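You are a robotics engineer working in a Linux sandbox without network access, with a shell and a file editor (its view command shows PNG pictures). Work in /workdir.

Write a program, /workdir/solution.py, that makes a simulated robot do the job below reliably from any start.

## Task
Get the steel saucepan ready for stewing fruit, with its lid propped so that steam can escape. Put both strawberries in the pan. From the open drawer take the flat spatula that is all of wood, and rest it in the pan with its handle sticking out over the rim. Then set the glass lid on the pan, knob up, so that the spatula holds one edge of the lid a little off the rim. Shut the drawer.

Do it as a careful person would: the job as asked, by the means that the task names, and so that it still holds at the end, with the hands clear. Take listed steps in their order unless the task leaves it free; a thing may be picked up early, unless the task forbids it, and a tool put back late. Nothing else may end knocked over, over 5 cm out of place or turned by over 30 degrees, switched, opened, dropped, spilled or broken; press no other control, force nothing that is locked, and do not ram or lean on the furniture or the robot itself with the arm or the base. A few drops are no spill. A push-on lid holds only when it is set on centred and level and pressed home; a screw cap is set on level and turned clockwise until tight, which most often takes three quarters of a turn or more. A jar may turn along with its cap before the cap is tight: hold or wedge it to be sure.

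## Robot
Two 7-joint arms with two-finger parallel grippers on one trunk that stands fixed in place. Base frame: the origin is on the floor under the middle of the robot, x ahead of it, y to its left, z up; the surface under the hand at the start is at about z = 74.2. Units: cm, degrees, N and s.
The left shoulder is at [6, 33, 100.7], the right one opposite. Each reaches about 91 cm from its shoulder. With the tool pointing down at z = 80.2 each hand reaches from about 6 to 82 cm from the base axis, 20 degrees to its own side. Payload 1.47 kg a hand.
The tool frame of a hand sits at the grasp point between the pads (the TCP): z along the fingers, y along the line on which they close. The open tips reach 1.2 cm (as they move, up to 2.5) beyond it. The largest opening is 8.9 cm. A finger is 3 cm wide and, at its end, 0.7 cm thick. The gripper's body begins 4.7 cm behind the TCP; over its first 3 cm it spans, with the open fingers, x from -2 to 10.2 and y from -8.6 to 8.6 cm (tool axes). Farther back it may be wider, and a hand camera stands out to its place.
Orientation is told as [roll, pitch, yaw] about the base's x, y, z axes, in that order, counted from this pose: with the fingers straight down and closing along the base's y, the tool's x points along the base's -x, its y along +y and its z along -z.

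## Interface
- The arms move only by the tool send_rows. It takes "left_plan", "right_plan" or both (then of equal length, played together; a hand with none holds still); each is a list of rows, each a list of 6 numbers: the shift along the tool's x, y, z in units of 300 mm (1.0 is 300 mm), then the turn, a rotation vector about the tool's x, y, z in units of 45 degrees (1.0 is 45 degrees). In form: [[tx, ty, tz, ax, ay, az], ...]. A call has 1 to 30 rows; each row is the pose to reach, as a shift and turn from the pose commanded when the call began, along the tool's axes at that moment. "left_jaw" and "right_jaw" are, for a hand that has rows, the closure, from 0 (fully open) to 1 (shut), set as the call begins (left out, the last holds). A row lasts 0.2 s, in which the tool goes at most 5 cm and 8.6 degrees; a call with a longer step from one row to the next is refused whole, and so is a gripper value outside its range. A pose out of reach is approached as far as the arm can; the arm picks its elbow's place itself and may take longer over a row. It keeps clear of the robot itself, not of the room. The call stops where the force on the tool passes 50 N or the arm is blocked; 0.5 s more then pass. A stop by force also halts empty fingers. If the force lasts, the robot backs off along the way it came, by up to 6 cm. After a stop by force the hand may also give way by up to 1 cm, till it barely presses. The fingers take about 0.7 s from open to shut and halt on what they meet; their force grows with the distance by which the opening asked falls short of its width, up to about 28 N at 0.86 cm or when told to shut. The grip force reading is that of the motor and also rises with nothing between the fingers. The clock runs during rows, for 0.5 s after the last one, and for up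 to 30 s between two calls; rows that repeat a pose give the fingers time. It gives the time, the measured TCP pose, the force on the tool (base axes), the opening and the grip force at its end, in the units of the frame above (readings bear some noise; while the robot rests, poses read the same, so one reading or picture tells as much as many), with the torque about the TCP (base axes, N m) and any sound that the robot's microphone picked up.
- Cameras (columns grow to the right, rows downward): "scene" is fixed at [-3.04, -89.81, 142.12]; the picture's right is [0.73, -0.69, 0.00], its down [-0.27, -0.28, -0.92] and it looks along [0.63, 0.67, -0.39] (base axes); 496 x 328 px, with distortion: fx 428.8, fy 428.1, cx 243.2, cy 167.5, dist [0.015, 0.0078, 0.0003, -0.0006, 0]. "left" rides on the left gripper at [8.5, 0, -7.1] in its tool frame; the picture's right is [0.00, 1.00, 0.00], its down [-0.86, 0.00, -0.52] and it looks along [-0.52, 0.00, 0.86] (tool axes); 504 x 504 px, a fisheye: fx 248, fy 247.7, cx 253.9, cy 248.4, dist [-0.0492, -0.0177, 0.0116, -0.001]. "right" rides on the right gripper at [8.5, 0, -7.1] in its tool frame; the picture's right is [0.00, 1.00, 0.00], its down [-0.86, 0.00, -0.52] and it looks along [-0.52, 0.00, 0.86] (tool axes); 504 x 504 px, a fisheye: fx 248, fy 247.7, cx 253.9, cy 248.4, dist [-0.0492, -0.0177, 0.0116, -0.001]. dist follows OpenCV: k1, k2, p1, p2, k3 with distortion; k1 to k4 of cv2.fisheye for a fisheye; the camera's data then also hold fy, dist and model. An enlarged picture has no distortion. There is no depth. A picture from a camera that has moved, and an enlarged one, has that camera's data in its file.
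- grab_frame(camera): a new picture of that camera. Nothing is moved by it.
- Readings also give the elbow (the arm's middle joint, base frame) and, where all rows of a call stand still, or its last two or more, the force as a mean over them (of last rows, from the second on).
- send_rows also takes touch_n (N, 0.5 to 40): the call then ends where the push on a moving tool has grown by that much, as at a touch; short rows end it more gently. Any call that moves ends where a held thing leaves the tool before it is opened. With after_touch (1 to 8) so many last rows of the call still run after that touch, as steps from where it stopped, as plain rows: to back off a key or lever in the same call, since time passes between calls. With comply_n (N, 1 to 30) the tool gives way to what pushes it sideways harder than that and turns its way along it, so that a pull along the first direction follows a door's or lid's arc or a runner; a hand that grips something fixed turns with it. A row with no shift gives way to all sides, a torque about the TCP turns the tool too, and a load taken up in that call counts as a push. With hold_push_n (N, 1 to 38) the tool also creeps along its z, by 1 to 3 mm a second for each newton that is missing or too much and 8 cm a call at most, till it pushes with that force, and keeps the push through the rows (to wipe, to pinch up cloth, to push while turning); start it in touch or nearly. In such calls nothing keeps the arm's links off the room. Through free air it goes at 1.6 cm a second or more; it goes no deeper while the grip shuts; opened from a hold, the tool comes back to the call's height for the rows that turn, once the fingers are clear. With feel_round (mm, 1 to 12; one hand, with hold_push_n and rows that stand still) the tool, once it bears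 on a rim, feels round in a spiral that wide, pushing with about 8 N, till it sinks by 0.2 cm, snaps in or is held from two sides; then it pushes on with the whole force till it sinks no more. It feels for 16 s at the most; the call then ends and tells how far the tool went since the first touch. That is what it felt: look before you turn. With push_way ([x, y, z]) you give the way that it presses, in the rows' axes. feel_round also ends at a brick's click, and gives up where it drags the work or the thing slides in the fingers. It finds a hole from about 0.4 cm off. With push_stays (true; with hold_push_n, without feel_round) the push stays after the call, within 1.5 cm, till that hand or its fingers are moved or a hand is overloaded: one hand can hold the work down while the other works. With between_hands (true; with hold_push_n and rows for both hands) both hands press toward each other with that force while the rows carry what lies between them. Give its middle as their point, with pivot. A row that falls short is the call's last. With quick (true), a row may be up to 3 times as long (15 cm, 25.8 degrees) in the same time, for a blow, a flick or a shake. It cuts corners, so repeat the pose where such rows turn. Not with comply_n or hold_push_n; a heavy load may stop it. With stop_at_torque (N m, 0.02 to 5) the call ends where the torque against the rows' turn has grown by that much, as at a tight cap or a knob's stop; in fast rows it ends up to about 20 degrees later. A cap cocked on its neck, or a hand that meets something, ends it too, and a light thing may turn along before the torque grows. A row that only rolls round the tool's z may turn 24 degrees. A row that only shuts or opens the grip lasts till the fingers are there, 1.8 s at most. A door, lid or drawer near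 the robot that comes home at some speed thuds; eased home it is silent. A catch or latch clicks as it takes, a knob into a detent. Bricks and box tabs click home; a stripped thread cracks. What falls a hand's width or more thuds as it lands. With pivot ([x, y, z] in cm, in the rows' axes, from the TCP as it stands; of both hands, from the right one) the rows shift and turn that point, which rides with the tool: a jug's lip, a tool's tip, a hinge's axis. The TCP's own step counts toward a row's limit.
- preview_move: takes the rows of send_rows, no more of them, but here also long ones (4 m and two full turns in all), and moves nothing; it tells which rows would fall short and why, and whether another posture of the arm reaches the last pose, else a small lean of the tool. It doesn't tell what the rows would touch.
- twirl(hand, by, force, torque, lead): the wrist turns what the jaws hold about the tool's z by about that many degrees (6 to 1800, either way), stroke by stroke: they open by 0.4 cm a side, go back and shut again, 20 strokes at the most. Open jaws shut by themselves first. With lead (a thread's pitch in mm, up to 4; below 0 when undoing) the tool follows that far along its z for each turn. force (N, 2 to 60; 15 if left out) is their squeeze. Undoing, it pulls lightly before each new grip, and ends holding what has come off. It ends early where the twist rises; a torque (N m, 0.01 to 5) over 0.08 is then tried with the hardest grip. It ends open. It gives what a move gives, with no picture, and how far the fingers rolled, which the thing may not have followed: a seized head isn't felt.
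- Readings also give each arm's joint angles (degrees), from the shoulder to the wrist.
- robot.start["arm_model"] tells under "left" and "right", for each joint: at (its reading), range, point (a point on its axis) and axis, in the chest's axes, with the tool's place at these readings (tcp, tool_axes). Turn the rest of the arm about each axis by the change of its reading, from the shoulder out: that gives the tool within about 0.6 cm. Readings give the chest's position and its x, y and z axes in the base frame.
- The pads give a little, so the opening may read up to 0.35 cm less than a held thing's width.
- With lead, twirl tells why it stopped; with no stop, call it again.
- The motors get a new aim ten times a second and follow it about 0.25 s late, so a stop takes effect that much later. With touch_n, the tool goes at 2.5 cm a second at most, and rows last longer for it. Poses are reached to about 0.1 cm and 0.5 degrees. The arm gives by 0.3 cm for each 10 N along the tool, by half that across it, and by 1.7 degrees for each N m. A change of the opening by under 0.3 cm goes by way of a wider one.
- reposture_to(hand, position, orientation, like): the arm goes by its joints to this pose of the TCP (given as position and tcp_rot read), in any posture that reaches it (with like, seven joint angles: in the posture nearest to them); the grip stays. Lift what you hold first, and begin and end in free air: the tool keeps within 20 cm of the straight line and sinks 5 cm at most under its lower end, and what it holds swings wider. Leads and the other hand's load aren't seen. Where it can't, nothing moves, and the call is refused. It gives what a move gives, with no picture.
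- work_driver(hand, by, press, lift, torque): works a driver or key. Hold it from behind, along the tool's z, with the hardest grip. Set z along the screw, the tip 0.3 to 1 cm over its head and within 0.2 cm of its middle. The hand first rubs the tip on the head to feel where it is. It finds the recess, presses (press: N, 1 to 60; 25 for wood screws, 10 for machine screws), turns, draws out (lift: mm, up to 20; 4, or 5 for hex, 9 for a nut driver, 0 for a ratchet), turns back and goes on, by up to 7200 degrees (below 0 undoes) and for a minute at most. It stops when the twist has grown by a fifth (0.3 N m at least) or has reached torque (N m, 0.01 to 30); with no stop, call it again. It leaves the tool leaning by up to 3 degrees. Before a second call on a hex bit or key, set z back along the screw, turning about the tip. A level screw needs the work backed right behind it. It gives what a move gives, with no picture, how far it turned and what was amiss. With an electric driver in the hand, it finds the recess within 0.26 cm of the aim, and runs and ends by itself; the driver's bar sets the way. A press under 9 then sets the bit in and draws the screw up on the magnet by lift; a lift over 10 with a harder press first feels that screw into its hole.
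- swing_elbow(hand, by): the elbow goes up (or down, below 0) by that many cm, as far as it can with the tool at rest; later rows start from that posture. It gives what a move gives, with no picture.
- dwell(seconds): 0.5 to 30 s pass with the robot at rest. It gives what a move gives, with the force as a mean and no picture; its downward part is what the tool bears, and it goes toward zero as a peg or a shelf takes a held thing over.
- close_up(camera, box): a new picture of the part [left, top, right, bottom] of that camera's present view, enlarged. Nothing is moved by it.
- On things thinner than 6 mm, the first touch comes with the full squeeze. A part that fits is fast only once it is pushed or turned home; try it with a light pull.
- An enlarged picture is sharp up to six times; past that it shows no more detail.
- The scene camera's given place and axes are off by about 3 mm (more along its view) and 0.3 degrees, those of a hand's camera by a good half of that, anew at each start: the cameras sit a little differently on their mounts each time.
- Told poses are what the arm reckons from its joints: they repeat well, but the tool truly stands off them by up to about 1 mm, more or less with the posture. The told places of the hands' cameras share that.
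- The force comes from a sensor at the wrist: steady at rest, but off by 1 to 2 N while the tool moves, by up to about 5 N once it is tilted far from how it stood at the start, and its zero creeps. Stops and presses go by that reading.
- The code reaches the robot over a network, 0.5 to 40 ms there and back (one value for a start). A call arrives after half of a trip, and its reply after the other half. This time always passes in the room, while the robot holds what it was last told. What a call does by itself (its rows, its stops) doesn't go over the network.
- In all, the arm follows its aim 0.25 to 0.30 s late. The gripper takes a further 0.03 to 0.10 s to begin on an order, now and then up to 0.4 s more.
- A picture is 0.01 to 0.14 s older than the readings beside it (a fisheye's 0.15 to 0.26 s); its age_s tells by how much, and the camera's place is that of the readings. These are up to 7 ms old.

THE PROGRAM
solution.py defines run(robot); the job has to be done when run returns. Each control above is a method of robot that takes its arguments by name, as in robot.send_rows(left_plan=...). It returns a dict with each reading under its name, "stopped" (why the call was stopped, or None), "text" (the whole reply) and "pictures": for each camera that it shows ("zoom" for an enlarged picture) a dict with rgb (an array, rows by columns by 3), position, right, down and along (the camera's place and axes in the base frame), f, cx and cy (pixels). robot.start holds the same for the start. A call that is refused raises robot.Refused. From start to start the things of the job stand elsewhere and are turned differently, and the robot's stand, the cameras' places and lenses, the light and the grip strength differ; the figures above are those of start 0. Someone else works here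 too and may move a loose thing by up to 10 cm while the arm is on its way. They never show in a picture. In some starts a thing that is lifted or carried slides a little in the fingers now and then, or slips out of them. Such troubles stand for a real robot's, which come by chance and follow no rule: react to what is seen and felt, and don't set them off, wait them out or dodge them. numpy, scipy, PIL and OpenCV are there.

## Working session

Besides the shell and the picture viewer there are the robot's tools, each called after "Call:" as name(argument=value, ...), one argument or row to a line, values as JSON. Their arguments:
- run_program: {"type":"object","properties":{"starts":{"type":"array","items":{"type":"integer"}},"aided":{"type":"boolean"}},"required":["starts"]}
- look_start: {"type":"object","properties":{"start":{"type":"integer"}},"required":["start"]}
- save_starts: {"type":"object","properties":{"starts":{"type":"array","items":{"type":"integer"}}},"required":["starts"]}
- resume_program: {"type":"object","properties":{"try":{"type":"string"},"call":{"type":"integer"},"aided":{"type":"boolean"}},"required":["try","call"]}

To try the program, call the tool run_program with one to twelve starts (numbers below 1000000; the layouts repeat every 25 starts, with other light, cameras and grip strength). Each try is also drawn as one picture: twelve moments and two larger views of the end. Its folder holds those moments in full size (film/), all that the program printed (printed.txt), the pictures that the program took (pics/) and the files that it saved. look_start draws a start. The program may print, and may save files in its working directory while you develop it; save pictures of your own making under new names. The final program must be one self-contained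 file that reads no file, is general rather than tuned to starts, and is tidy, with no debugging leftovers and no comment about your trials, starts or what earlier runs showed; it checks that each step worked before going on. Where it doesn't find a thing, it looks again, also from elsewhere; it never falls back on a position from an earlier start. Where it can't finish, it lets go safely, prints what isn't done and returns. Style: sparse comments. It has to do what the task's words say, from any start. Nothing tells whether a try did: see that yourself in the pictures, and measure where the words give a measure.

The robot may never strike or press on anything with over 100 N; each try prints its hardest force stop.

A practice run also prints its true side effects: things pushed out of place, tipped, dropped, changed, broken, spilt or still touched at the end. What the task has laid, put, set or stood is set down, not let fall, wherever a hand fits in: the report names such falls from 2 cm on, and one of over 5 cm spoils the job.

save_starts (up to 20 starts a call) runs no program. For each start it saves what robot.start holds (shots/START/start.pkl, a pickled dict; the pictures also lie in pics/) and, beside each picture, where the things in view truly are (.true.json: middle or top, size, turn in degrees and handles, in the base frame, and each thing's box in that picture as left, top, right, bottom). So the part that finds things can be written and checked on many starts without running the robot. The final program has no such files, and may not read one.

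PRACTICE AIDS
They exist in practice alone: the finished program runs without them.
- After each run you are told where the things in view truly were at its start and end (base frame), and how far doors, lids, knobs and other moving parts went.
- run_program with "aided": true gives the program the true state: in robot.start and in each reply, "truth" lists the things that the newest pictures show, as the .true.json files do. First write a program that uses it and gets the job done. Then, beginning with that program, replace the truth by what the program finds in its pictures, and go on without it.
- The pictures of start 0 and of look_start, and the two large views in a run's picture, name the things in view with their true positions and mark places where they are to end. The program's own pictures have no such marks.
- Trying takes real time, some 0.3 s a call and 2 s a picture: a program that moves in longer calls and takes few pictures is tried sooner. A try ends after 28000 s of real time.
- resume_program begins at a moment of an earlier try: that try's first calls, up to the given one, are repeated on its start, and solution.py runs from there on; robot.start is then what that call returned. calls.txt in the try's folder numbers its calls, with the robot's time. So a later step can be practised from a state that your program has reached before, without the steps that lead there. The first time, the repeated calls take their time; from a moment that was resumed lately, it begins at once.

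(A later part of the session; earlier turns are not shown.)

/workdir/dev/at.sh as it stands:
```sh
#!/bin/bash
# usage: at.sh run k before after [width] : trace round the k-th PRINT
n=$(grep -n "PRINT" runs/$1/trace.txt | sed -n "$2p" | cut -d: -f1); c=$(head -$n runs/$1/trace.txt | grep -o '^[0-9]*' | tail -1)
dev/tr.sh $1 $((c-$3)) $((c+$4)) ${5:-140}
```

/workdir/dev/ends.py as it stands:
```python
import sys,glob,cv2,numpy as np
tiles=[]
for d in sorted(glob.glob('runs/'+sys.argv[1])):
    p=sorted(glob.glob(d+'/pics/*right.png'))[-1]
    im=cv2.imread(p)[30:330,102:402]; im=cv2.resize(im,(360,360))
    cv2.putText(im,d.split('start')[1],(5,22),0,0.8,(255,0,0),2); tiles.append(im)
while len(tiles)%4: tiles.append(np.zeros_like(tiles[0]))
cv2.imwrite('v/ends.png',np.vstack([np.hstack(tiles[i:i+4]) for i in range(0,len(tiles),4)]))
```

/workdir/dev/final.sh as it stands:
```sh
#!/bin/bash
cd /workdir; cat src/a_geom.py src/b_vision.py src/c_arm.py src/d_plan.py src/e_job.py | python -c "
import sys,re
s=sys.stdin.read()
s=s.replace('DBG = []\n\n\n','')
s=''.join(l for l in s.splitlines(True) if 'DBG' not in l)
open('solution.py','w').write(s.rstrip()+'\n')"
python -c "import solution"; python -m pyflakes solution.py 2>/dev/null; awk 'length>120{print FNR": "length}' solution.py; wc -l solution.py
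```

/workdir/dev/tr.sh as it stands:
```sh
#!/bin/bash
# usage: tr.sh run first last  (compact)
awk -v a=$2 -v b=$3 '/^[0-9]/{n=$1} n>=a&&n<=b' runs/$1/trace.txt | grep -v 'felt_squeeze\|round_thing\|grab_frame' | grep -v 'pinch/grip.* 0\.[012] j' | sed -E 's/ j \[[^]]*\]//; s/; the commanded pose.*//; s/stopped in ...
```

```bash
cd /workdir; for r in runs/055*; do echo $r $(grep -c "unwind" $r/trace.txt) $(grep -c "square_forearm" $r/trace.txt) $(tail -1 $r/trace.txt); done; python -W ignore dev/sag.py | grep ^055; dev/at.sh 055_start265 1 4 0 150; echo; dev/at.sh 055_start265 2 4 0 150; echo; dev/at.sh 055_start141 1 4 0 150; grep -h "spatula_grip" runs/055*/trace.txt
```

```text
runs/055_start115 0 1 cpu 17.4524538
runs/055_start134 0 2 cpu 31.19922092
runs/055_start138 0 1 cpu 37.855110703
runs/055_start141 0 1 cpu 39.727885052
runs/055_start149 0 1 cpu 22.166498892
runs/055_start215 0 1 cpu 17.495578599
runs/055_start265 0 3 cpu 27.720558226
runs/055_start290 0 1 cpu 16.584071758
055_start265 lean60 d7.5 w1.24 sq21 z94 [9, 12, 13, 13, 16, 16, 17, 17]
  SEE spatula_again [45.2,-16.9,74.8] az7 el0 tilt0 | 0.60 0.51
191 t242 close_on_spatula/grip r [39.3,-17.7,76.8] -0,0,-172 w 1.08 20.9
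192 t245 lift_spatula/move r [39.9,-16.6,85.5] -0,-7,-172 w 0.0 16.7 STOP8 left-tool
  TRUE spat [44.7,-16.4,74.8] -174.0 20
193 t246 move/wait r [39.9,-16.6,85.4] -0,-7,-172 w 0.0 16.9
PRINT rest_spatula: the right hand lost what it held

  SEE spatula_again [64.1,-52.1,91.6] az100 el0 tilt0 | 0.60 0.48
247 t322 close_on_spatula/grip r [62.5,-43.1,93.6] 0,60,100 w 1.24 20.9
  TRUE spat [64.2,-52.3,91.6] -80.0 14
248 t324 lift_spatula/move r [59.0,-41.6,104.0] 0,60,100 w 0.0 16.7 STOP8 left-tool
  TRUE spat [63.5,-50.8,91.6] -78.0 20
249 t325 move/wait r [59.0,-41.4,104.1] -0,60,100 w 0.0 17.1
PRINT rest_spatula: the right hand lost what it held

  SEE spatula_again [52.4,-27.9,74.8] az175 el0 tilt0 | 0.56 0.54
231 t322 close_on_spatula/grip r [43.5,-27.0,76.7] 0,-0,174 w 1.28 27.0
232 t324 lift_spatula/move r [41.9,-26.6,82.7] -0,-4,175 w 0.0 22.6 STOP8 left-tool
  TRUE spat [53.1,-27.7,74.8] -5.0 0
233 t325 move/wait r [41.8,-26.6,82.6] -0,-4,175 w 0.0 21.9
PRINT rest_spatula: the right hand lost what it held
    SEE spatula_grip [22.4, -0.1, 2.0] az-180 el62 tilt62 | 0.48 0.57
    SEE spatula_grip [25.5, 0.0, 2.5] az180 el63 tilt63 | 0.12 0.61
    SEE spatula_grip [25.5, 0.0, 2.5] az180 el63 tilt63 | 0.62 0.62
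    SEE spatula_grip [25.7, 0.1, 2.3] az179 el63 tilt63 | 0.11 0.61
    SEE spatula_grip [25.7, 0.1, 2.3] az179 el63 tilt63 | 0.61 0.65
    SEE spatula_grip [25.1, 0.0, 1.6] az-180 el55 tilt55 | 0.26 0.60
    SEE spatula_grip [25.4, 0.0, 1.6] az-180 el58 tilt58 | 0.37 0.60
    SEE spatula_grip [25.4, 0.0, 1.6] az-180 el58 tilt58 | 0.60 0.61
    SEE spatula_grip [24.9, -0.0, 1.9] az179 el57 tilt57 | 0.17 0.60
    SEE spatula_grip [24.9, -0.0, 1.9] az179 el57 tilt57 | 0.61 0.62
    SEE spatula_grip [22.3, -0.0, 2.1] az179 el60 tilt60 | 0.55 0.57
    SEE spatula_grip [24.5, 0.0, 2.1] az-180 el72 tilt72 | 0.09 0.57
    SEE spatula_grip [24.3, 0.0, 1.8] az-180 el75 tilt75 | 0.22 0.58
    SEE spatula_grip [24.3, 0.0, 1.8] az-180 el75 tilt75 | 0.46 0.54
    SEE spatula_grip [22.0, 0.0, 1.6] az180 el60 tilt60 | 0.57 0.59
```

```bash
cd /workdir; dev/final.sh; cp solution.py dev/final_v3.py; grep -n "truth\|open(\|DBG\|import" solution.py
```

```text
1760 solution.py
5:from contextlib import contextmanager, suppress
6:from copy import copy
7:from functools import lru_cache, partial
8:from itertools import combinations, product
10:import cv2
11:import numpy as np
12:from numpy.linalg import inv as inverse
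13:from scipy import ndimage
14:from scipy.spatial.transform import Rotation
```

Call:
run_program(
  starts=[300,301,302,303,304,305,306,307,308,309,310,311],
)

```text
start 300: the program ran to its end; ended at 332 s after 246 calls; force stops 0; side effects: none; picture: runs/056_start300/film.png
truly, at the start (base frame, cm): strawberry middle [70.4, 26.3, 92.6], turned -108.0 degrees; saucepan middle [68.0, -6.7, 95.9], turned -88.0 degrees; strawberry middle [67.6, 32.4, 92.3], turned -5.0 degrees; wooden spatula middle [39.8, -20.7, 74.8], turned -3.0 degrees; centre top drawer middle [40.7, 4.3, 76.5], slid to 30.0 (shut 0.0, open 46.0); saucepan lid middle [62.9, -45.9, 93.9], turned 34.0 degrees
truly, at the end (base frame, cm): strawberry middle [71.8, -2.8, 93.0], turned 153.0 degrees; saucepan middle [68.0, -6.7, 95.9], turned -88.0 degrees; strawberry middle [67.4, 1.6, 92.8], turned -29.0 degrees; wooden spatula middle [63.4, -1.0, 99.0], turned 30.0 degrees; centre top drawer middle [70.7, 4.3, 76.5], slid to -0.0 (shut 0.0, open 46.0); saucepan lid middle [67.9, 2.0, 103.4], turned 77.0 degrees
truly, parts that move: centre top drawer slides from 0 (shut) to 460 (open) mm: 300 at the start, -0 to 300 on the way, -0 at the end; kitchen scale tare button slides from 0 (shut) to 2 (open) mm: -0 at the start, -0 to -0 on the way, -0 at the end; blender speed dial turns from 0 (shut) to 120 (open) degrees: 0 at the start, 0 to 0 on the way, 0 at the end; portable cooktop heat dial turns from 210 (shut) to 0 (open) degrees: 210 at the start, 210 to 210 on the way, 210 at the end; toaster browning dial turns from 0 (shut) to 250 (open) degrees: 100 at the start, 100 to 100 on the way, 100 at the end; wide top drawer slides from 0 (shut) to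 460 (open) mm: 0 at the start, 0 to 0 on the way, 0 at the end; toaster cancel button slides from 0 (shut) to 2 (open) mm: -0 at the start, -0 to -0 on the way, -0 at the end; toaster lever slides from 0 (shut) to 76 (open) mm: -0 at the start, -0 to -0 on the way, -0 at the end
Done.

start 301: the program ran to its end; ended at 289 s after 217 calls; force stops 0; side effects: none; picture: runs/056_start301/film.png
truly, at the start (base frame, cm): strawberry middle [57.8, 30.7, 92.6], turned -46.0 degrees; saucepan middle [64.3, 3.2, 95.9], turned -15.0 degrees; strawberry middle [52.0, 62.9, 92.3], turned -1.0 degrees; wooden spatula middle [44.0, -22.0, 74.8], turned 0.0 degrees; centre top drawer middle [40.7, 4.3, 76.5], slid to 30.0 (shut 0.0, open 46.0); saucepan lid middle [62.8, -37.5, 93.9], turned 5.0 degrees
truly, at the end (base frame, cm): strawberry middle [54.8, 6.0, 93.1], turned -19.0 degrees; saucepan middle [64.2, 3.2, 95.9], turned -15.0 degrees; strawberry middle [58.2, 3.6, 92.8], turned -48.0 degrees; wooden spatula middle [52.3, 2.0, 99.0], turned 40.0 degrees; centre top drawer middle [70.7, 4.3, 76.5], slid to -0.0 (shut 0.0, open 46.0); saucepan lid middle [56.5, 5.6, 103.3], turned 47.0 degrees
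truly, parts that move: centre top drawer slides from 0 (shut) to 460 (open) mm: 300 at the start, -0 to 300 on the way, -0 at the end; kitchen scale tare button slides from 0 (shut) to 2 (open) mm: -0 at the start, -0 to -0 on the way, -0 at the end; blender speed dial turns from 0 (shut) to 120 (open) degrees: 0 at the start, 0 to 0 on the way, 0 at the end; portable cooktop heat dial turns from 210 (shut) to 0 (open) degrees: 210 at the start, 210 to 210 on the way, 210 at the end; left top drawer slides from 0 (shut) to 460 (open) mm: 0 at the start, 0 to 0 on the way, 0 at the end; middle drawer slides from 0 (shut) to 460 (open) mm: 0 at the start, 0 to 0 on the way, 0 at the end
Done.

start 302: the program ran to its end; ended at 294 s after 221 calls; force stops 0; side effects: none; picture: runs/056_start302/film.png
truly, at the start (base frame, cm): strawberry middle [52.5, 40.0, 92.6], turned -65.0 degrees; saucepan middle [61.4, 5.1, 95.9], turned -64.0 degrees; strawberry middle [70.5, 62.2, 92.3], turned -69.0 degrees; wooden spatula middle [44.0, -17.0, 74.8], turned 0.0 degrees; centre top drawer middle [40.7, 9.3, 76.5], slid to 30.0 (shut 0.0, open 46.0); saucepan lid middle [67.7, -34.0, 93.9], turned -1.0 degrees
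truly, at the end (base frame, cm): saucepan middle [61.4, 5.1, 95.9], turned -64.0 degrees; strawberry middle [60.2, 11.3, 92.8], turned 161.0 degrees; wooden spatula middle [54.5, 8.6, 99.0], turned 50.0 degrees; centre top drawer middle [70.7, 9.3, 76.5], slid to -0.0 (shut 0.0, open 46.0); saucepan lid middle [58.0, 12.9, 103.3], turned 41.0 degrees
truly, parts that move: centre top drawer slides from 0 (shut) to 460 (open) mm: 300 at the start, -0 to 300 on the way, -0 at the end; kitchen scale tare button slides from 0 (shut) to 2 (open) mm: -0 at the start, -0 to -0 on the way, -0 at the end; portable cooktop heat dial turns from 210 (shut) to 0 (open) degrees: 210 at the start, 210 to 210 on the way, 210 at the end; blender speed dial turns from 0 (shut) to 120 (open) degrees: 0 at the start, 0 to 0 on the way, 0 at the end; left top drawer slides from 0 (shut) to 460 (open) mm: 0 at the start, 0 to 0 on the way, 0 at the end; dial turns from 0 (shut) to 355 (open) degrees: 0 at the start, 0 to 0 on the way, 0 at the end; toaster browning dial turns from 0 (shut) to 250 (open) degrees: 100 at the start, 100 to 100 on the way, 100 at the end; toaster lever slides from 0 (shut) to 76 (open) mm: -0 at the start, -0 to -0 on the way, -0 at the end
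Done.

start 303: the program ran to its end; ended at 326 s after 254 calls; force stops 0; side effects: none; picture: runs/056_start303/film.png
truly, at the start (base frame, cm): strawberry middle [69.8, 35.5, 92.6], turned -127.0 degrees; saucepan middle [68.1, 9.3, 95.9], turned -8.0 degrees; strawberry middle [75.7, 46.2, 92.3], turned -112.0 degrees; wooden spatula middle [49.0, -12.0, 74.8], turned 0.0 degrees; centre top drawer middle [45.7, 14.3, 76.5], slid to 30.0 (shut 0.0, open 46.0); saucepan lid middle [62.3, -43.4, 93.9], turned -17.0 degrees
truly, at the end (base frame, cm): strawberry middle [59.5, 10.5, 93.1], turned 155.0 degrees; saucepan middle [68.1, 9.3, 95.9], turned -8.0 degrees; strawberry middle [62.5, 7.1, 92.8], turned 134.0 degrees; wooden spatula middle [56.2, 6.8, 99.0], turned 40.0 degrees; centre top drawer middle [75.7, 14.3, 76.5], slid to -0.0 (shut 0.0, open 46.0); saucepan lid middle [60.1, 10.8, 103.3], turned 32.0 degrees
truly, parts that move: centre top drawer slides from 0 (shut) to 460 (open) mm: 300 at the start, -0 to 300 on the way, -0 at the end; blender speed dial turns from 0 (shut) to 120 (open) degrees: 0 at the start, 0 to 0 on the way, 0 at the end; kitchen scale tare button slides from 0 (shut) to 2 (open) mm: -0 at the start, -0 to -0 on the way, -0 at the end; portable cooktop heat dial turns from 210 (shut) to 0 (open) degrees: 210 at the start, 210 to 210 on the way, 210 at the end; dial turns from 0 (shut) to 355 (open) degrees: 0 at the start, 0 to 0 on the way, 0 at the end; toaster cancel button slides from 0 (shut) to 2 (open) mm: -0 at the start, -0 to -0 on the way, -0 at the end; toaster browning dial turns from 0 (shut) to 250 (open) degrees: 100 at the start, 100 to 100 on the way, 100 at the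 end; wide top drawer slides from 0 (shut) to 460 (open) mm: 0 at the start, 0 to 0 on the way, 0 at the end
Done.

start 304: the program ran to its end; ended at 398 s after 276 calls; force stops 0; side effects: none; picture: runs/056_start304/film.png
truly, at the start (base frame, cm): strawberry middle [75.0, 27.3, 92.6], turned 21.0 degrees; saucepan middle [68.0, -3.1, 95.9], turned -90.0 degrees; strawberry middle [59.5, 59.7, 92.3], turned -3.0 degrees; wooden spatula middle [53.3, -34.5, 74.8], turned 3.0 degrees; centre top drawer middle [45.7, -5.7, 76.5], slid to 30.0 (shut 0.0, open 46.0); saucepan lid middle [65.7, -43.4, 93.9], turned 60.0 degrees
truly, at the end (base frame, cm): strawberry middle [69.6, 3.3, 92.6], turned -55.0 degrees; saucepan middle [68.0, -3.1, 95.9], turned -90.0 degrees; strawberry middle [66.3, 5.8, 92.8], turned -24.0 degrees; wooden spatula middle [63.6, 2.5, 99.0], turned 29.0 degrees; centre top drawer middle [75.7, -5.7, 76.5], slid to -0.0 (shut 0.0, open 46.0); saucepan lid middle [68.3, 5.5, 103.3], turned 101.0 degrees
truly, parts that move: centre top drawer slides from 0 (shut) to 460 (open) mm: 300 at the start, -0 to 300 on the way, -0 at the end; kitchen scale tare button slides from 0 (shut) to 2 (open) mm: -0 at the start, -0 to -0 on the way, -0 at the end; left top drawer slides from 0 (shut) to 460 (open) mm: 0 at the start, 0 to 0 on the way, 0 at the end; portable cooktop heat dial turns from 210 (shut) to 0 (open) degrees: 210 at the start, 210 to 210 on the way, 210 at the end; blender speed dial turns from 0 (shut) to 120 (open) degrees: 0 at the start, 0 to 0 on the way, 0 at the end; dial turns from 0 (shut) to 355 (open) degrees: 0 at the start, 0 to 0 on the way, 0 at the end; middle drawer slides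 from 0 (shut) to 460 (open) mm: 0 at the start, 0 to 0 on the way, 0 at the end; toaster cancel button slides from 0 (shut) to 2 (open) mm: -0 at the start, -0 to -0 on the way, -0 at the end
Done.

start 305: the program ran to its end; ended at 353 s after 272 calls; force stops 0; side effects: none; picture: runs/056_start305/film.png
truly, at the start (base frame, cm): strawberry middle [71.9, 45.9, 92.6], turned -41.0 degrees; saucepan middle [66.0, 9.0, 95.9], turned -174.0 degrees; strawberry middle [67.5, 22.5, 92.3], turned -179.0 degrees; wooden spatula middle [51.3, -22.9, 74.8], turned 9.0 degrees; centre top drawer middle [45.7, 4.3, 76.5], slid to 30.0 (shut 0.0, open 46.0); saucepan lid middle [63.5, -44.0, 93.9], turned -129.0 degrees
truly, at the end (base frame, cm): strawberry middle [77.3, 6.7, 92.6], turned -59.0 degrees; saucepan middle [66.0, 9.0, 95.9], turned -174.0 degrees; strawberry middle [75.5, 9.5, 92.8], turned 166.0 degrees; wooden spatula middle [70.4, 6.5, 99.0], turned 40.0 degrees; centre top drawer middle [75.7, 4.3, 76.5], slid to -0.0 (shut 0.0, open 46.0); saucepan lid middle [74.6, 10.0, 103.4], turned -85.0 degrees
truly, parts that move: centre top drawer slides from 0 (shut) to 460 (open) mm: 300 at the start, -0 to 300 on the way, -0 at the end; portable cooktop heat dial turns from 210 (shut) to 0 (open) degrees: 210 at the start, 210 to 210 on the way, 210 at the end; kitchen scale tare button slides from 0 (shut) to 2 (open) mm: -0 at the start, -0 to -0 on the way, -0 at the end; blender speed dial turns from 0 (shut) to 120 (open) degrees: 0 at the start, 0 to 0 on the way, 0 at the end; middle drawer slides from 0 (shut) to 460 (open) mm: 0 at the start, 0 to 0 on the way, 0 at the end; left top drawer slides from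 0 (shut) to 460 (open) mm: 0 at the start, 0 to 0 on the way, 0 at the end; dial turns from 0 (shut) to 355 (open) degrees: 0 at the start, 0 to 0 on the way, 0 at the end; toaster cancel button slides from 0 (shut) to 2 (open) mm: -0 at the start, -0 to -0 on the way, -0 at the end
Done.

start 306: the program ran to its end; ended at 391 s after 287 calls; force stops 0; side effects: none; picture: runs/056_start306/film.png
truly, at the start (base frame, cm): strawberry middle [68.9, 22.0, 92.6], turned 124.0 degrees; saucepan middle [69.6, -0.1, 95.9], turned 161.0 degrees; strawberry middle [80.9, 47.6, 92.3], turned 109.0 degrees; wooden spatula middle [49.0, -32.0, 74.8], turned 0.0 degrees; centre top drawer middle [45.7, -5.7, 76.5], slid to 30.0 (shut 0.0, open 46.0); saucepan lid middle [65.6, -37.8, 93.9], turned -118.0 degrees
truly, at the end (base frame, cm): strawberry middle [83.1, -5.1, 92.6], turned 177.0 degrees; saucepan middle [69.6, -0.1, 95.9], turned 161.0 degrees; strawberry middle [77.0, -2.7, 92.8], turned 23.0 degrees; wooden spatula middle [73.1, -5.4, 99.0], turned 30.0 degrees; centre top drawer middle [75.7, -5.7, 76.5], slid to -0.0 (shut 0.0, open 46.0); saucepan lid middle [77.8, -2.6, 103.3], turned -90.0 degrees
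truly, parts that move: centre top drawer slides from 0 (shut) to 460 (open) mm: 300 at the start, -0 to 300 on the way, -0 at the end; kitchen scale tare button slides from 0 (shut) to 2 (open) mm: -0 at the start, -0 to -0 on the way, -0 at the end; blender speed dial turns from 0 (shut) to 120 (open) degrees: 0 at the start, 0 to 0 on the way, 0 at the end; portable cooktop heat dial turns from 210 (shut) to 0 (open) degrees: 210 at the start, 210 to 210 on the way, 210 at the end; middle drawer slides from 0 (shut) to 460 (open) mm: 0 at the start, 0 to 0 on the way, 0 at the end; left top drawer slides from 0 (shut) to 460 (open) mm: 0 at the start, 0 to 0 on the way, 0 at the end; dial turns from 0 (shut) to 355 (open) degrees: 0 at the start, 0 to 0 on the way, 0 at the end
Done.

start 307: the program ran to its end; ended at 299 s after 232 calls; force stops 0; side effects: none; picture: runs/056_start307/film.png
truly, at the start (base frame, cm): strawberry middle [75.9, 60.2, 92.6], turned -7.0 degrees; saucepan middle [60.2, 16.9, 95.9], turned 104.0 degrees; strawberry middle [72.3, 54.4, 92.3], turned -19.0 degrees; wooden spatula middle [44.0, -17.0, 74.8], turned 0.0 degrees; centre top drawer middle [40.7, 9.3, 76.5], slid to 30.0 (shut 0.0, open 46.0); saucepan lid middle [61.5, -32.4, 93.9], turned -27.0 degrees
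truly, at the end (base frame, cm): strawberry middle [64.1, 7.5, 93.1], turned -32.0 degrees; saucepan middle [60.3, 16.8, 95.9], turned 104.0 degrees; strawberry middle [60.6, 9.4, 92.8], turned -15.0 degrees; wooden spatula middle [58.9, 5.0, 99.0], turned 50.0 degrees; centre top drawer middle [70.7, 9.3, 76.5], slid to -0.0 (shut 0.0, open 46.0); saucepan lid middle [62.0, 8.8, 103.5], turned 9.0 degrees
truly, parts that move: centre top drawer slides from 0 (shut) to 460 (open) mm: 300 at the start, -0 to 300 on the way, -0 at the end; kitchen scale tare button slides from 0 (shut) to 2 (open) mm: -0 at the start, -0 to -0 on the way, -0 at the end; blender speed dial turns from 0 (shut) to 120 (open) degrees: 0 at the start, 0 to 0 on the way, 0 at the end; dial turns from 0 (shut) to 355 (open) degrees: 0 at the start, 0 to 0 on the way, 0 at the end; portable cooktop heat dial turns from 210 (shut) to 0 (open) degrees: 210 at the start, 210 to 210 on the way, 210 at the end; toaster cancel button slides from 0 (shut) to 2 (open) mm: -0 at the start, -0 to -0 on the way, -0 at the end; toaster browning dial turns from 0 (shut) to 250 (open) degrees: 100 at the start, 100 to 100 on the way, 100 at the end
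Done.

start 308: the program ran to its end; ended at 326 s after 241 calls; force stops 0; side effects: none; picture: runs/056_start308/film.png
truly, at the start (base frame, cm): strawberry middle [57.9, 61.2, 92.6], turned -14.0 degrees; saucepan middle [65.6, 10.5, 95.9], turned -113.0 degrees; strawberry middle [51.3, 45.0, 92.3], turned -168.0 degrees; wooden spatula middle [40.8, -17.9, 74.8], turned 7.0 degrees; centre top drawer middle [40.7, 9.3, 76.5], slid to 30.0 (shut 0.0, open 46.0); saucepan lid middle [59.9, -27.6, 93.9], turned 150.0 degrees
truly, at the end (base frame, cm): strawberry middle [70.6, 16.3, 93.0], turned -44.0 degrees; saucepan middle [65.6, 10.5, 95.9], turned -113.0 degrees; strawberry middle [67.9, 18.2, 92.8], turned 158.0 degrees; wooden spatula middle [65.0, 14.8, 99.0], turned 40.0 degrees; centre top drawer middle [70.7, 9.3, 76.5], slid to -0.0 (shut 0.0, open 46.0); saucepan lid middle [68.7, 18.0, 103.5], turned -176.0 degrees
truly, parts that move: centre top drawer slides from 0 (shut) to 460 (open) mm: 300 at the start, -0 to 300 on the way, -0 at the end; kitchen scale tare button slides from 0 (shut) to 2 (open) mm: -0 at the start, -0 to -0 on the way, -0 at the end; portable cooktop heat dial turns from 210 (shut) to 0 (open) degrees: 210 at the start, 210 to 210 on the way, 210 at the end; blender speed dial turns from 0 (shut) to 120 (open) degrees: 0 at the start, 0 to 0 on the way, 0 at the end; left top drawer slides from 0 (shut) to 460 (open) mm: 0 at the start, 0 to 0 on the way, 0 at the end; toaster browning dial turns from 0 (shut) to 250 (open) degrees: 100 at the start, 100 to 100 on the way, 100 at the end; wide top drawer slides from 0 (shut) to 460 (open) mm: 0 at the start, 0 to 0 on the way, 0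 at the end; toaster cancel button slides from 0 (shut) to 2 (open) mm: -0 at the start, -0 to -0 on the way, -0 at the end
Done.

start 309: the program ran to its end; ended at 422 s after 314 calls; force stops 0; side effects: none; picture: runs/056_start309/film.png
truly, at the start (base frame, cm): strawberry middle [65.6, 11.5, 92.6], turned -71.0 degrees; saucepan middle [82.0, -0.9, 95.9], turned 86.0 degrees; strawberry middle [72.0, 34.7, 92.3], turned -158.0 degrees; wooden spatula middle [59.0, -22.0, 74.8], turned 0.0 degrees; centre top drawer middle [55.7, 4.3, 76.5], slid to 30.0 (shut 0.0, open 46.0); saucepan lid middle [78.5, -35.3, 93.9], turned 151.0 degrees
truly, at the end (base frame, cm): saucepan middle [82.0, -0.9, 95.9], turned 86.0 degrees; strawberry middle [81.6, -9.2, 92.8], turned -179.0 degrees; wooden spatula middle [76.6, -7.4, 99.0], turned -21.0 degrees; centre top drawer middle [85.7, 4.3, 76.5], slid to -0.0 (shut 0.0, open 46.0); saucepan lid middle [81.8, -9.3, 103.3], turned 170.0 degrees
truly, parts that move: centre top drawer slides from 0 (shut) to 460 (open) mm: 300 at the start, -0 to 300 on the way, -0 at the end; portable cooktop heat dial turns from 210 (shut) to 0 (open) degrees: 210 at the start, 210 to 210 on the way, 210 at the end; pepper mill head turns from 0 (shut) to 360 (open) degrees: 0 at the start, 0 to 0 on the way, 0 at the end; kitchen scale tare button slides from 0 (shut) to 2 (open) mm: -0 at the start, -0 to -0 on the way, -0 at the end; blender speed dial turns from 0 (shut) to 120 (open) degrees: 0 at the start, 0 to 0 on the way, 0 at the end; middle drawer slides from 0 (shut) to 460 (open) mm: 0 at the start, 0 to 0 on the way, 0 at the end; toaster cancel button slides from 0 (shut) to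 2 (open) mm: -0 at the start, -0 to -0 on the way, -0 at the end; wide top drawer slides from 0 (shut) to 460 (open) mm: 0 at the start, 0 to 0 on the way, 0 at the end
Done.

start 310: the program ran to its end; ended at 327 s after 242 calls; force stops 0; side effects: none; picture: runs/056_start310/film.png
truly, at the start (base frame, cm): strawberry middle [69.6, 55.7, 92.6], turned 134.0 degrees; saucepan middle [67.5, 10.4, 95.9], turned -107.0 degrees; strawberry middle [59.6, 54.3, 92.3], turned -85.0 degrees; wooden spatula middle [49.0, -22.0, 74.8], turned 0.0 degrees; centre top drawer middle [45.7, 4.3, 76.5], slid to 30.0 (shut 0.0, open 46.0); saucepan lid middle [69.6, -29.2, 93.9], turned -73.0 degrees
truly, at the end (base frame, cm): strawberry middle [72.3, 15.9, 93.1], turned 127.0 degrees; saucepan middle [67.5, 10.4, 95.9], turned -107.0 degrees; strawberry middle [69.2, 18.5, 92.8], turned 168.0 degrees; wooden spatula middle [66.1, 15.0, 99.0], turned 40.0 degrees; centre top drawer middle [75.7, 4.3, 76.5], slid to -0.0 (shut 0.0, open 46.0); saucepan lid middle [70.1, 18.8, 103.3], turned -38.0 degrees
truly, parts that move: centre top drawer slides from 0 (shut) to 460 (open) mm: 300 at the start, -0 to 300 on the way, -0 at the end; kitchen scale tare button slides from 0 (shut) to 2 (open) mm: -0 at the start, -0 to -0 on the way, -0 at the end; left top drawer slides from 0 (shut) to 460 (open) mm: 0 at the start, 0 to 0 on the way, 0 at the end; portable cooktop heat dial turns from 210 (shut) to 0 (open) degrees: 210 at the start, 210 to 210 on the way, 210 at the end; blender speed dial turns from 0 (shut) to 120 (open) degrees: 0 at the start, 0 to 0 on the way, 0 at the end; wide top drawer slides from 0 (shut) to 460 (open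) mm: 0 at the start, 0 to 0 on the way, 0 at the end; toaster cancel button slides from 0 (shut) to 2 (open) mm: -0 at the start, -0 to -0 on the way, -0 at the end; toaster browning dial turns from 0 (shut) to 250 (open) degrees: 100 at the start, 100 to 100 on the way, 100 at the end
Done.

start 311: the program ran to its end; ended at 340 s after 268 calls; force stops 0; side effects: none; picture: runs/056_start311/film.png
truly, at the start (base frame, cm): strawberry middle [57.3, 36.9, 92.6], turned 61.0 degrees; saucepan middle [64.7, 4.1, 95.9], turned -163.0 degrees; strawberry middle [70.1, 47.6, 92.3], turned 18.0 degrees; wooden spatula middle [44.0, -22.0, 74.8], turned 0.0 degrees; centre top drawer middle [40.7, 4.3, 76.5], slid to 30.0 (shut 0.0, open 46.0); saucepan lid middle [56.9, -45.3, 93.9], turned 116.0 degrees
truly, at the end (base frame, cm): strawberry middle [72.8, 7.1, 92.6], turned -33.0 degrees; saucepan middle [64.7, 4.1, 95.9], turned -163.0 degrees; strawberry middle [76.4, 3.4, 92.8], turned -30.0 degrees; wooden spatula middle [70.1, 2.2, 99.0], turned 61.0 degrees; centre top drawer middle [70.7, 4.3, 76.5], slid to -0.0 (shut 0.0, open 46.0); saucepan lid middle [72.7, 6.8, 103.4], turned 162.0 degrees
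truly, parts that move: centre top drawer slides from 0 (shut) to 460 (open) mm: 300 at the start, -0 to 300 on the way, -0 at the end; kitchen scale tare button slides from 0 (shut) to 2 (open) mm: -0 at the start, -0 to -0 on the way, -0 at the end; blender speed dial turns from 0 (shut) to 120 (open) degrees: 0 at the start, 0 to 0 on the way, 0 at the end; portable cooktop heat dial turns from 210 (shut) to 0 (open) degrees: 210 at the start, 210 to 210 on the way, 210 at the end; dial turns from 0 (shut) to 355 (open) degrees: 0 at the start, 0 to 0 on the way, 0 at the end; toaster cancel button slides from 0 (shut) to 2 (open) mm: -0 at the start, -0 to -0 on the way, -0 at the end; toaster browning dial turns from 0 (shut) to 250 (open) degrees: 100 at the start, 100 to 100 on the way, 100 at the end; wide top drawer slides from 0 (shut) to 460 (open) mm: 0 at the start, 0 to 0 on the way, 0 at the end
Done.
```

```bash
cd /workdir; python dev/ends.py '056*'
```

```text
(no output)
```

View /workdir/v/ends.png

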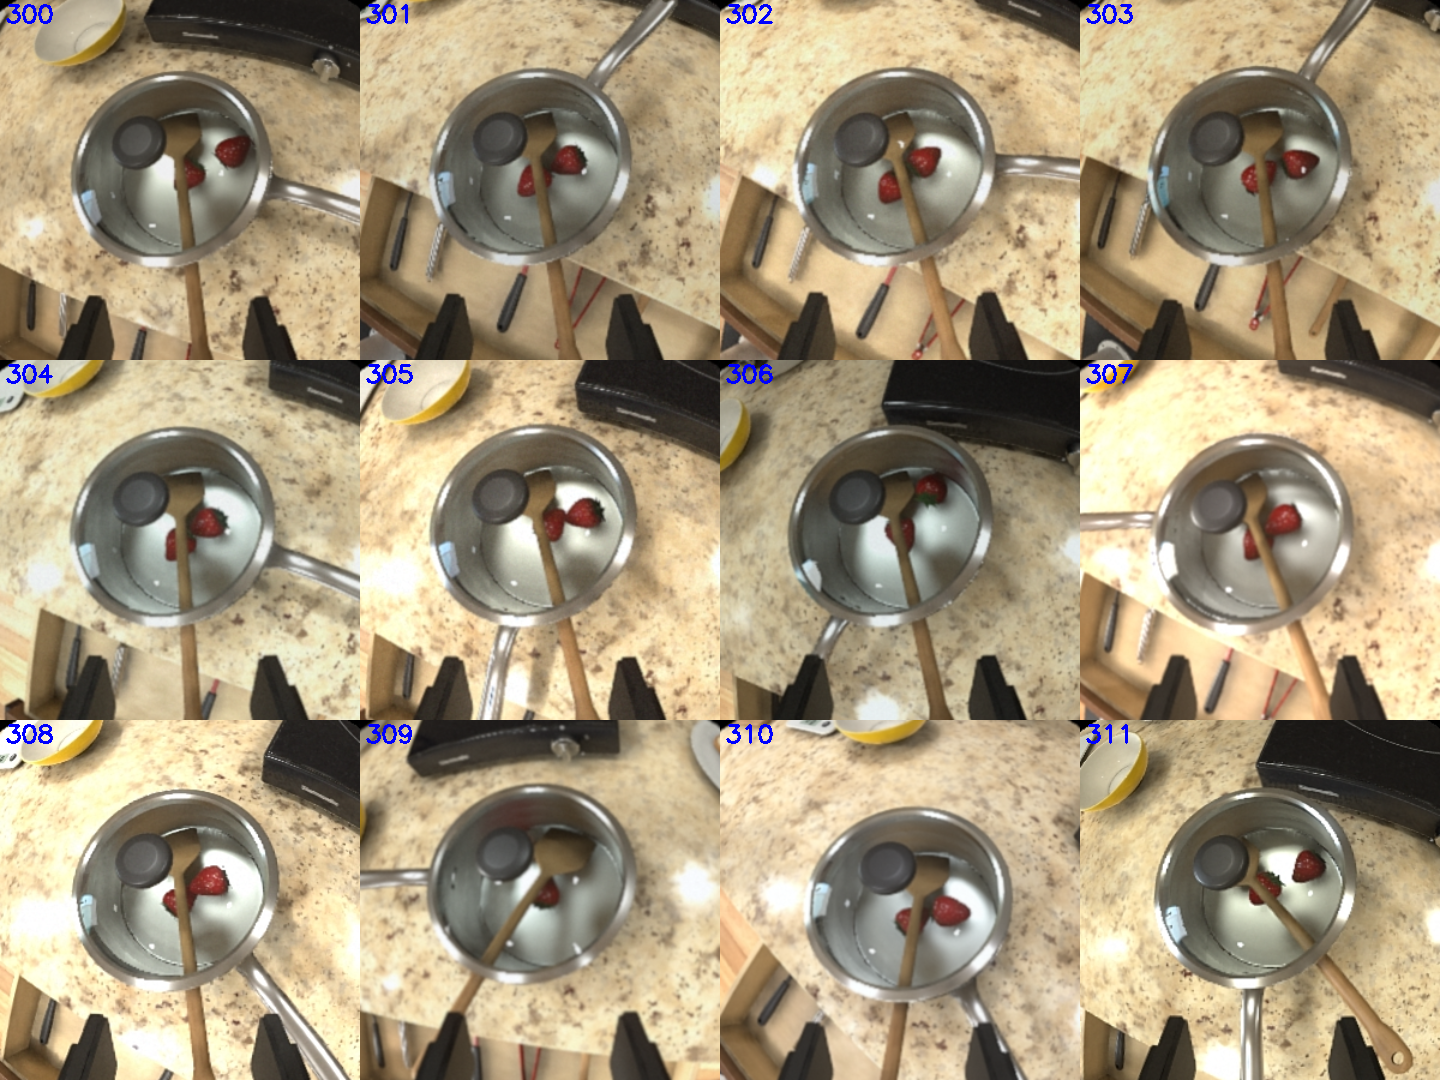

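```bash
cd /workdir; sed -n '/^# -* \(vision\|seeing\|pictures\)/,/^# -* arms/p' solution.py | head -460
```

```text
(no output)
```

```bash
cd /workdir; cat dev/ends.py; python - <<'E'
import glob,cv2,numpy as np
f=sorted(glob.glob('runs/056_start309/pics/*right*.png'))
ims=[cv2.imread(x)[60:400,80:420] for x in (f[-5],f[-1])]
cv2.imwrite('v/b309.png',np.hstack(ims))
E
```

```text
import sys,glob,cv2,numpy as np
tiles=[]
for d in sorted(glob.glob('runs/'+sys.argv[1])):
    p=sorted(glob.glob(d+'/pics/*right.png'))[-1]
    im=cv2.imread(p)[30:330,102:402]; im=cv2.resize(im,(360,360))
    cv2.putText(im,d.split('start')[1],(5,22),0,0.8,(255,0,0),2); tiles.append(im)
while len(tiles)%4: tiles.append(np.zeros_like(tiles[0]))
cv2.imwrite('v/ends.png',np.vstack([np.hstack(tiles[i:i+4]) for i in range(0,len(tiles),4)]))
```

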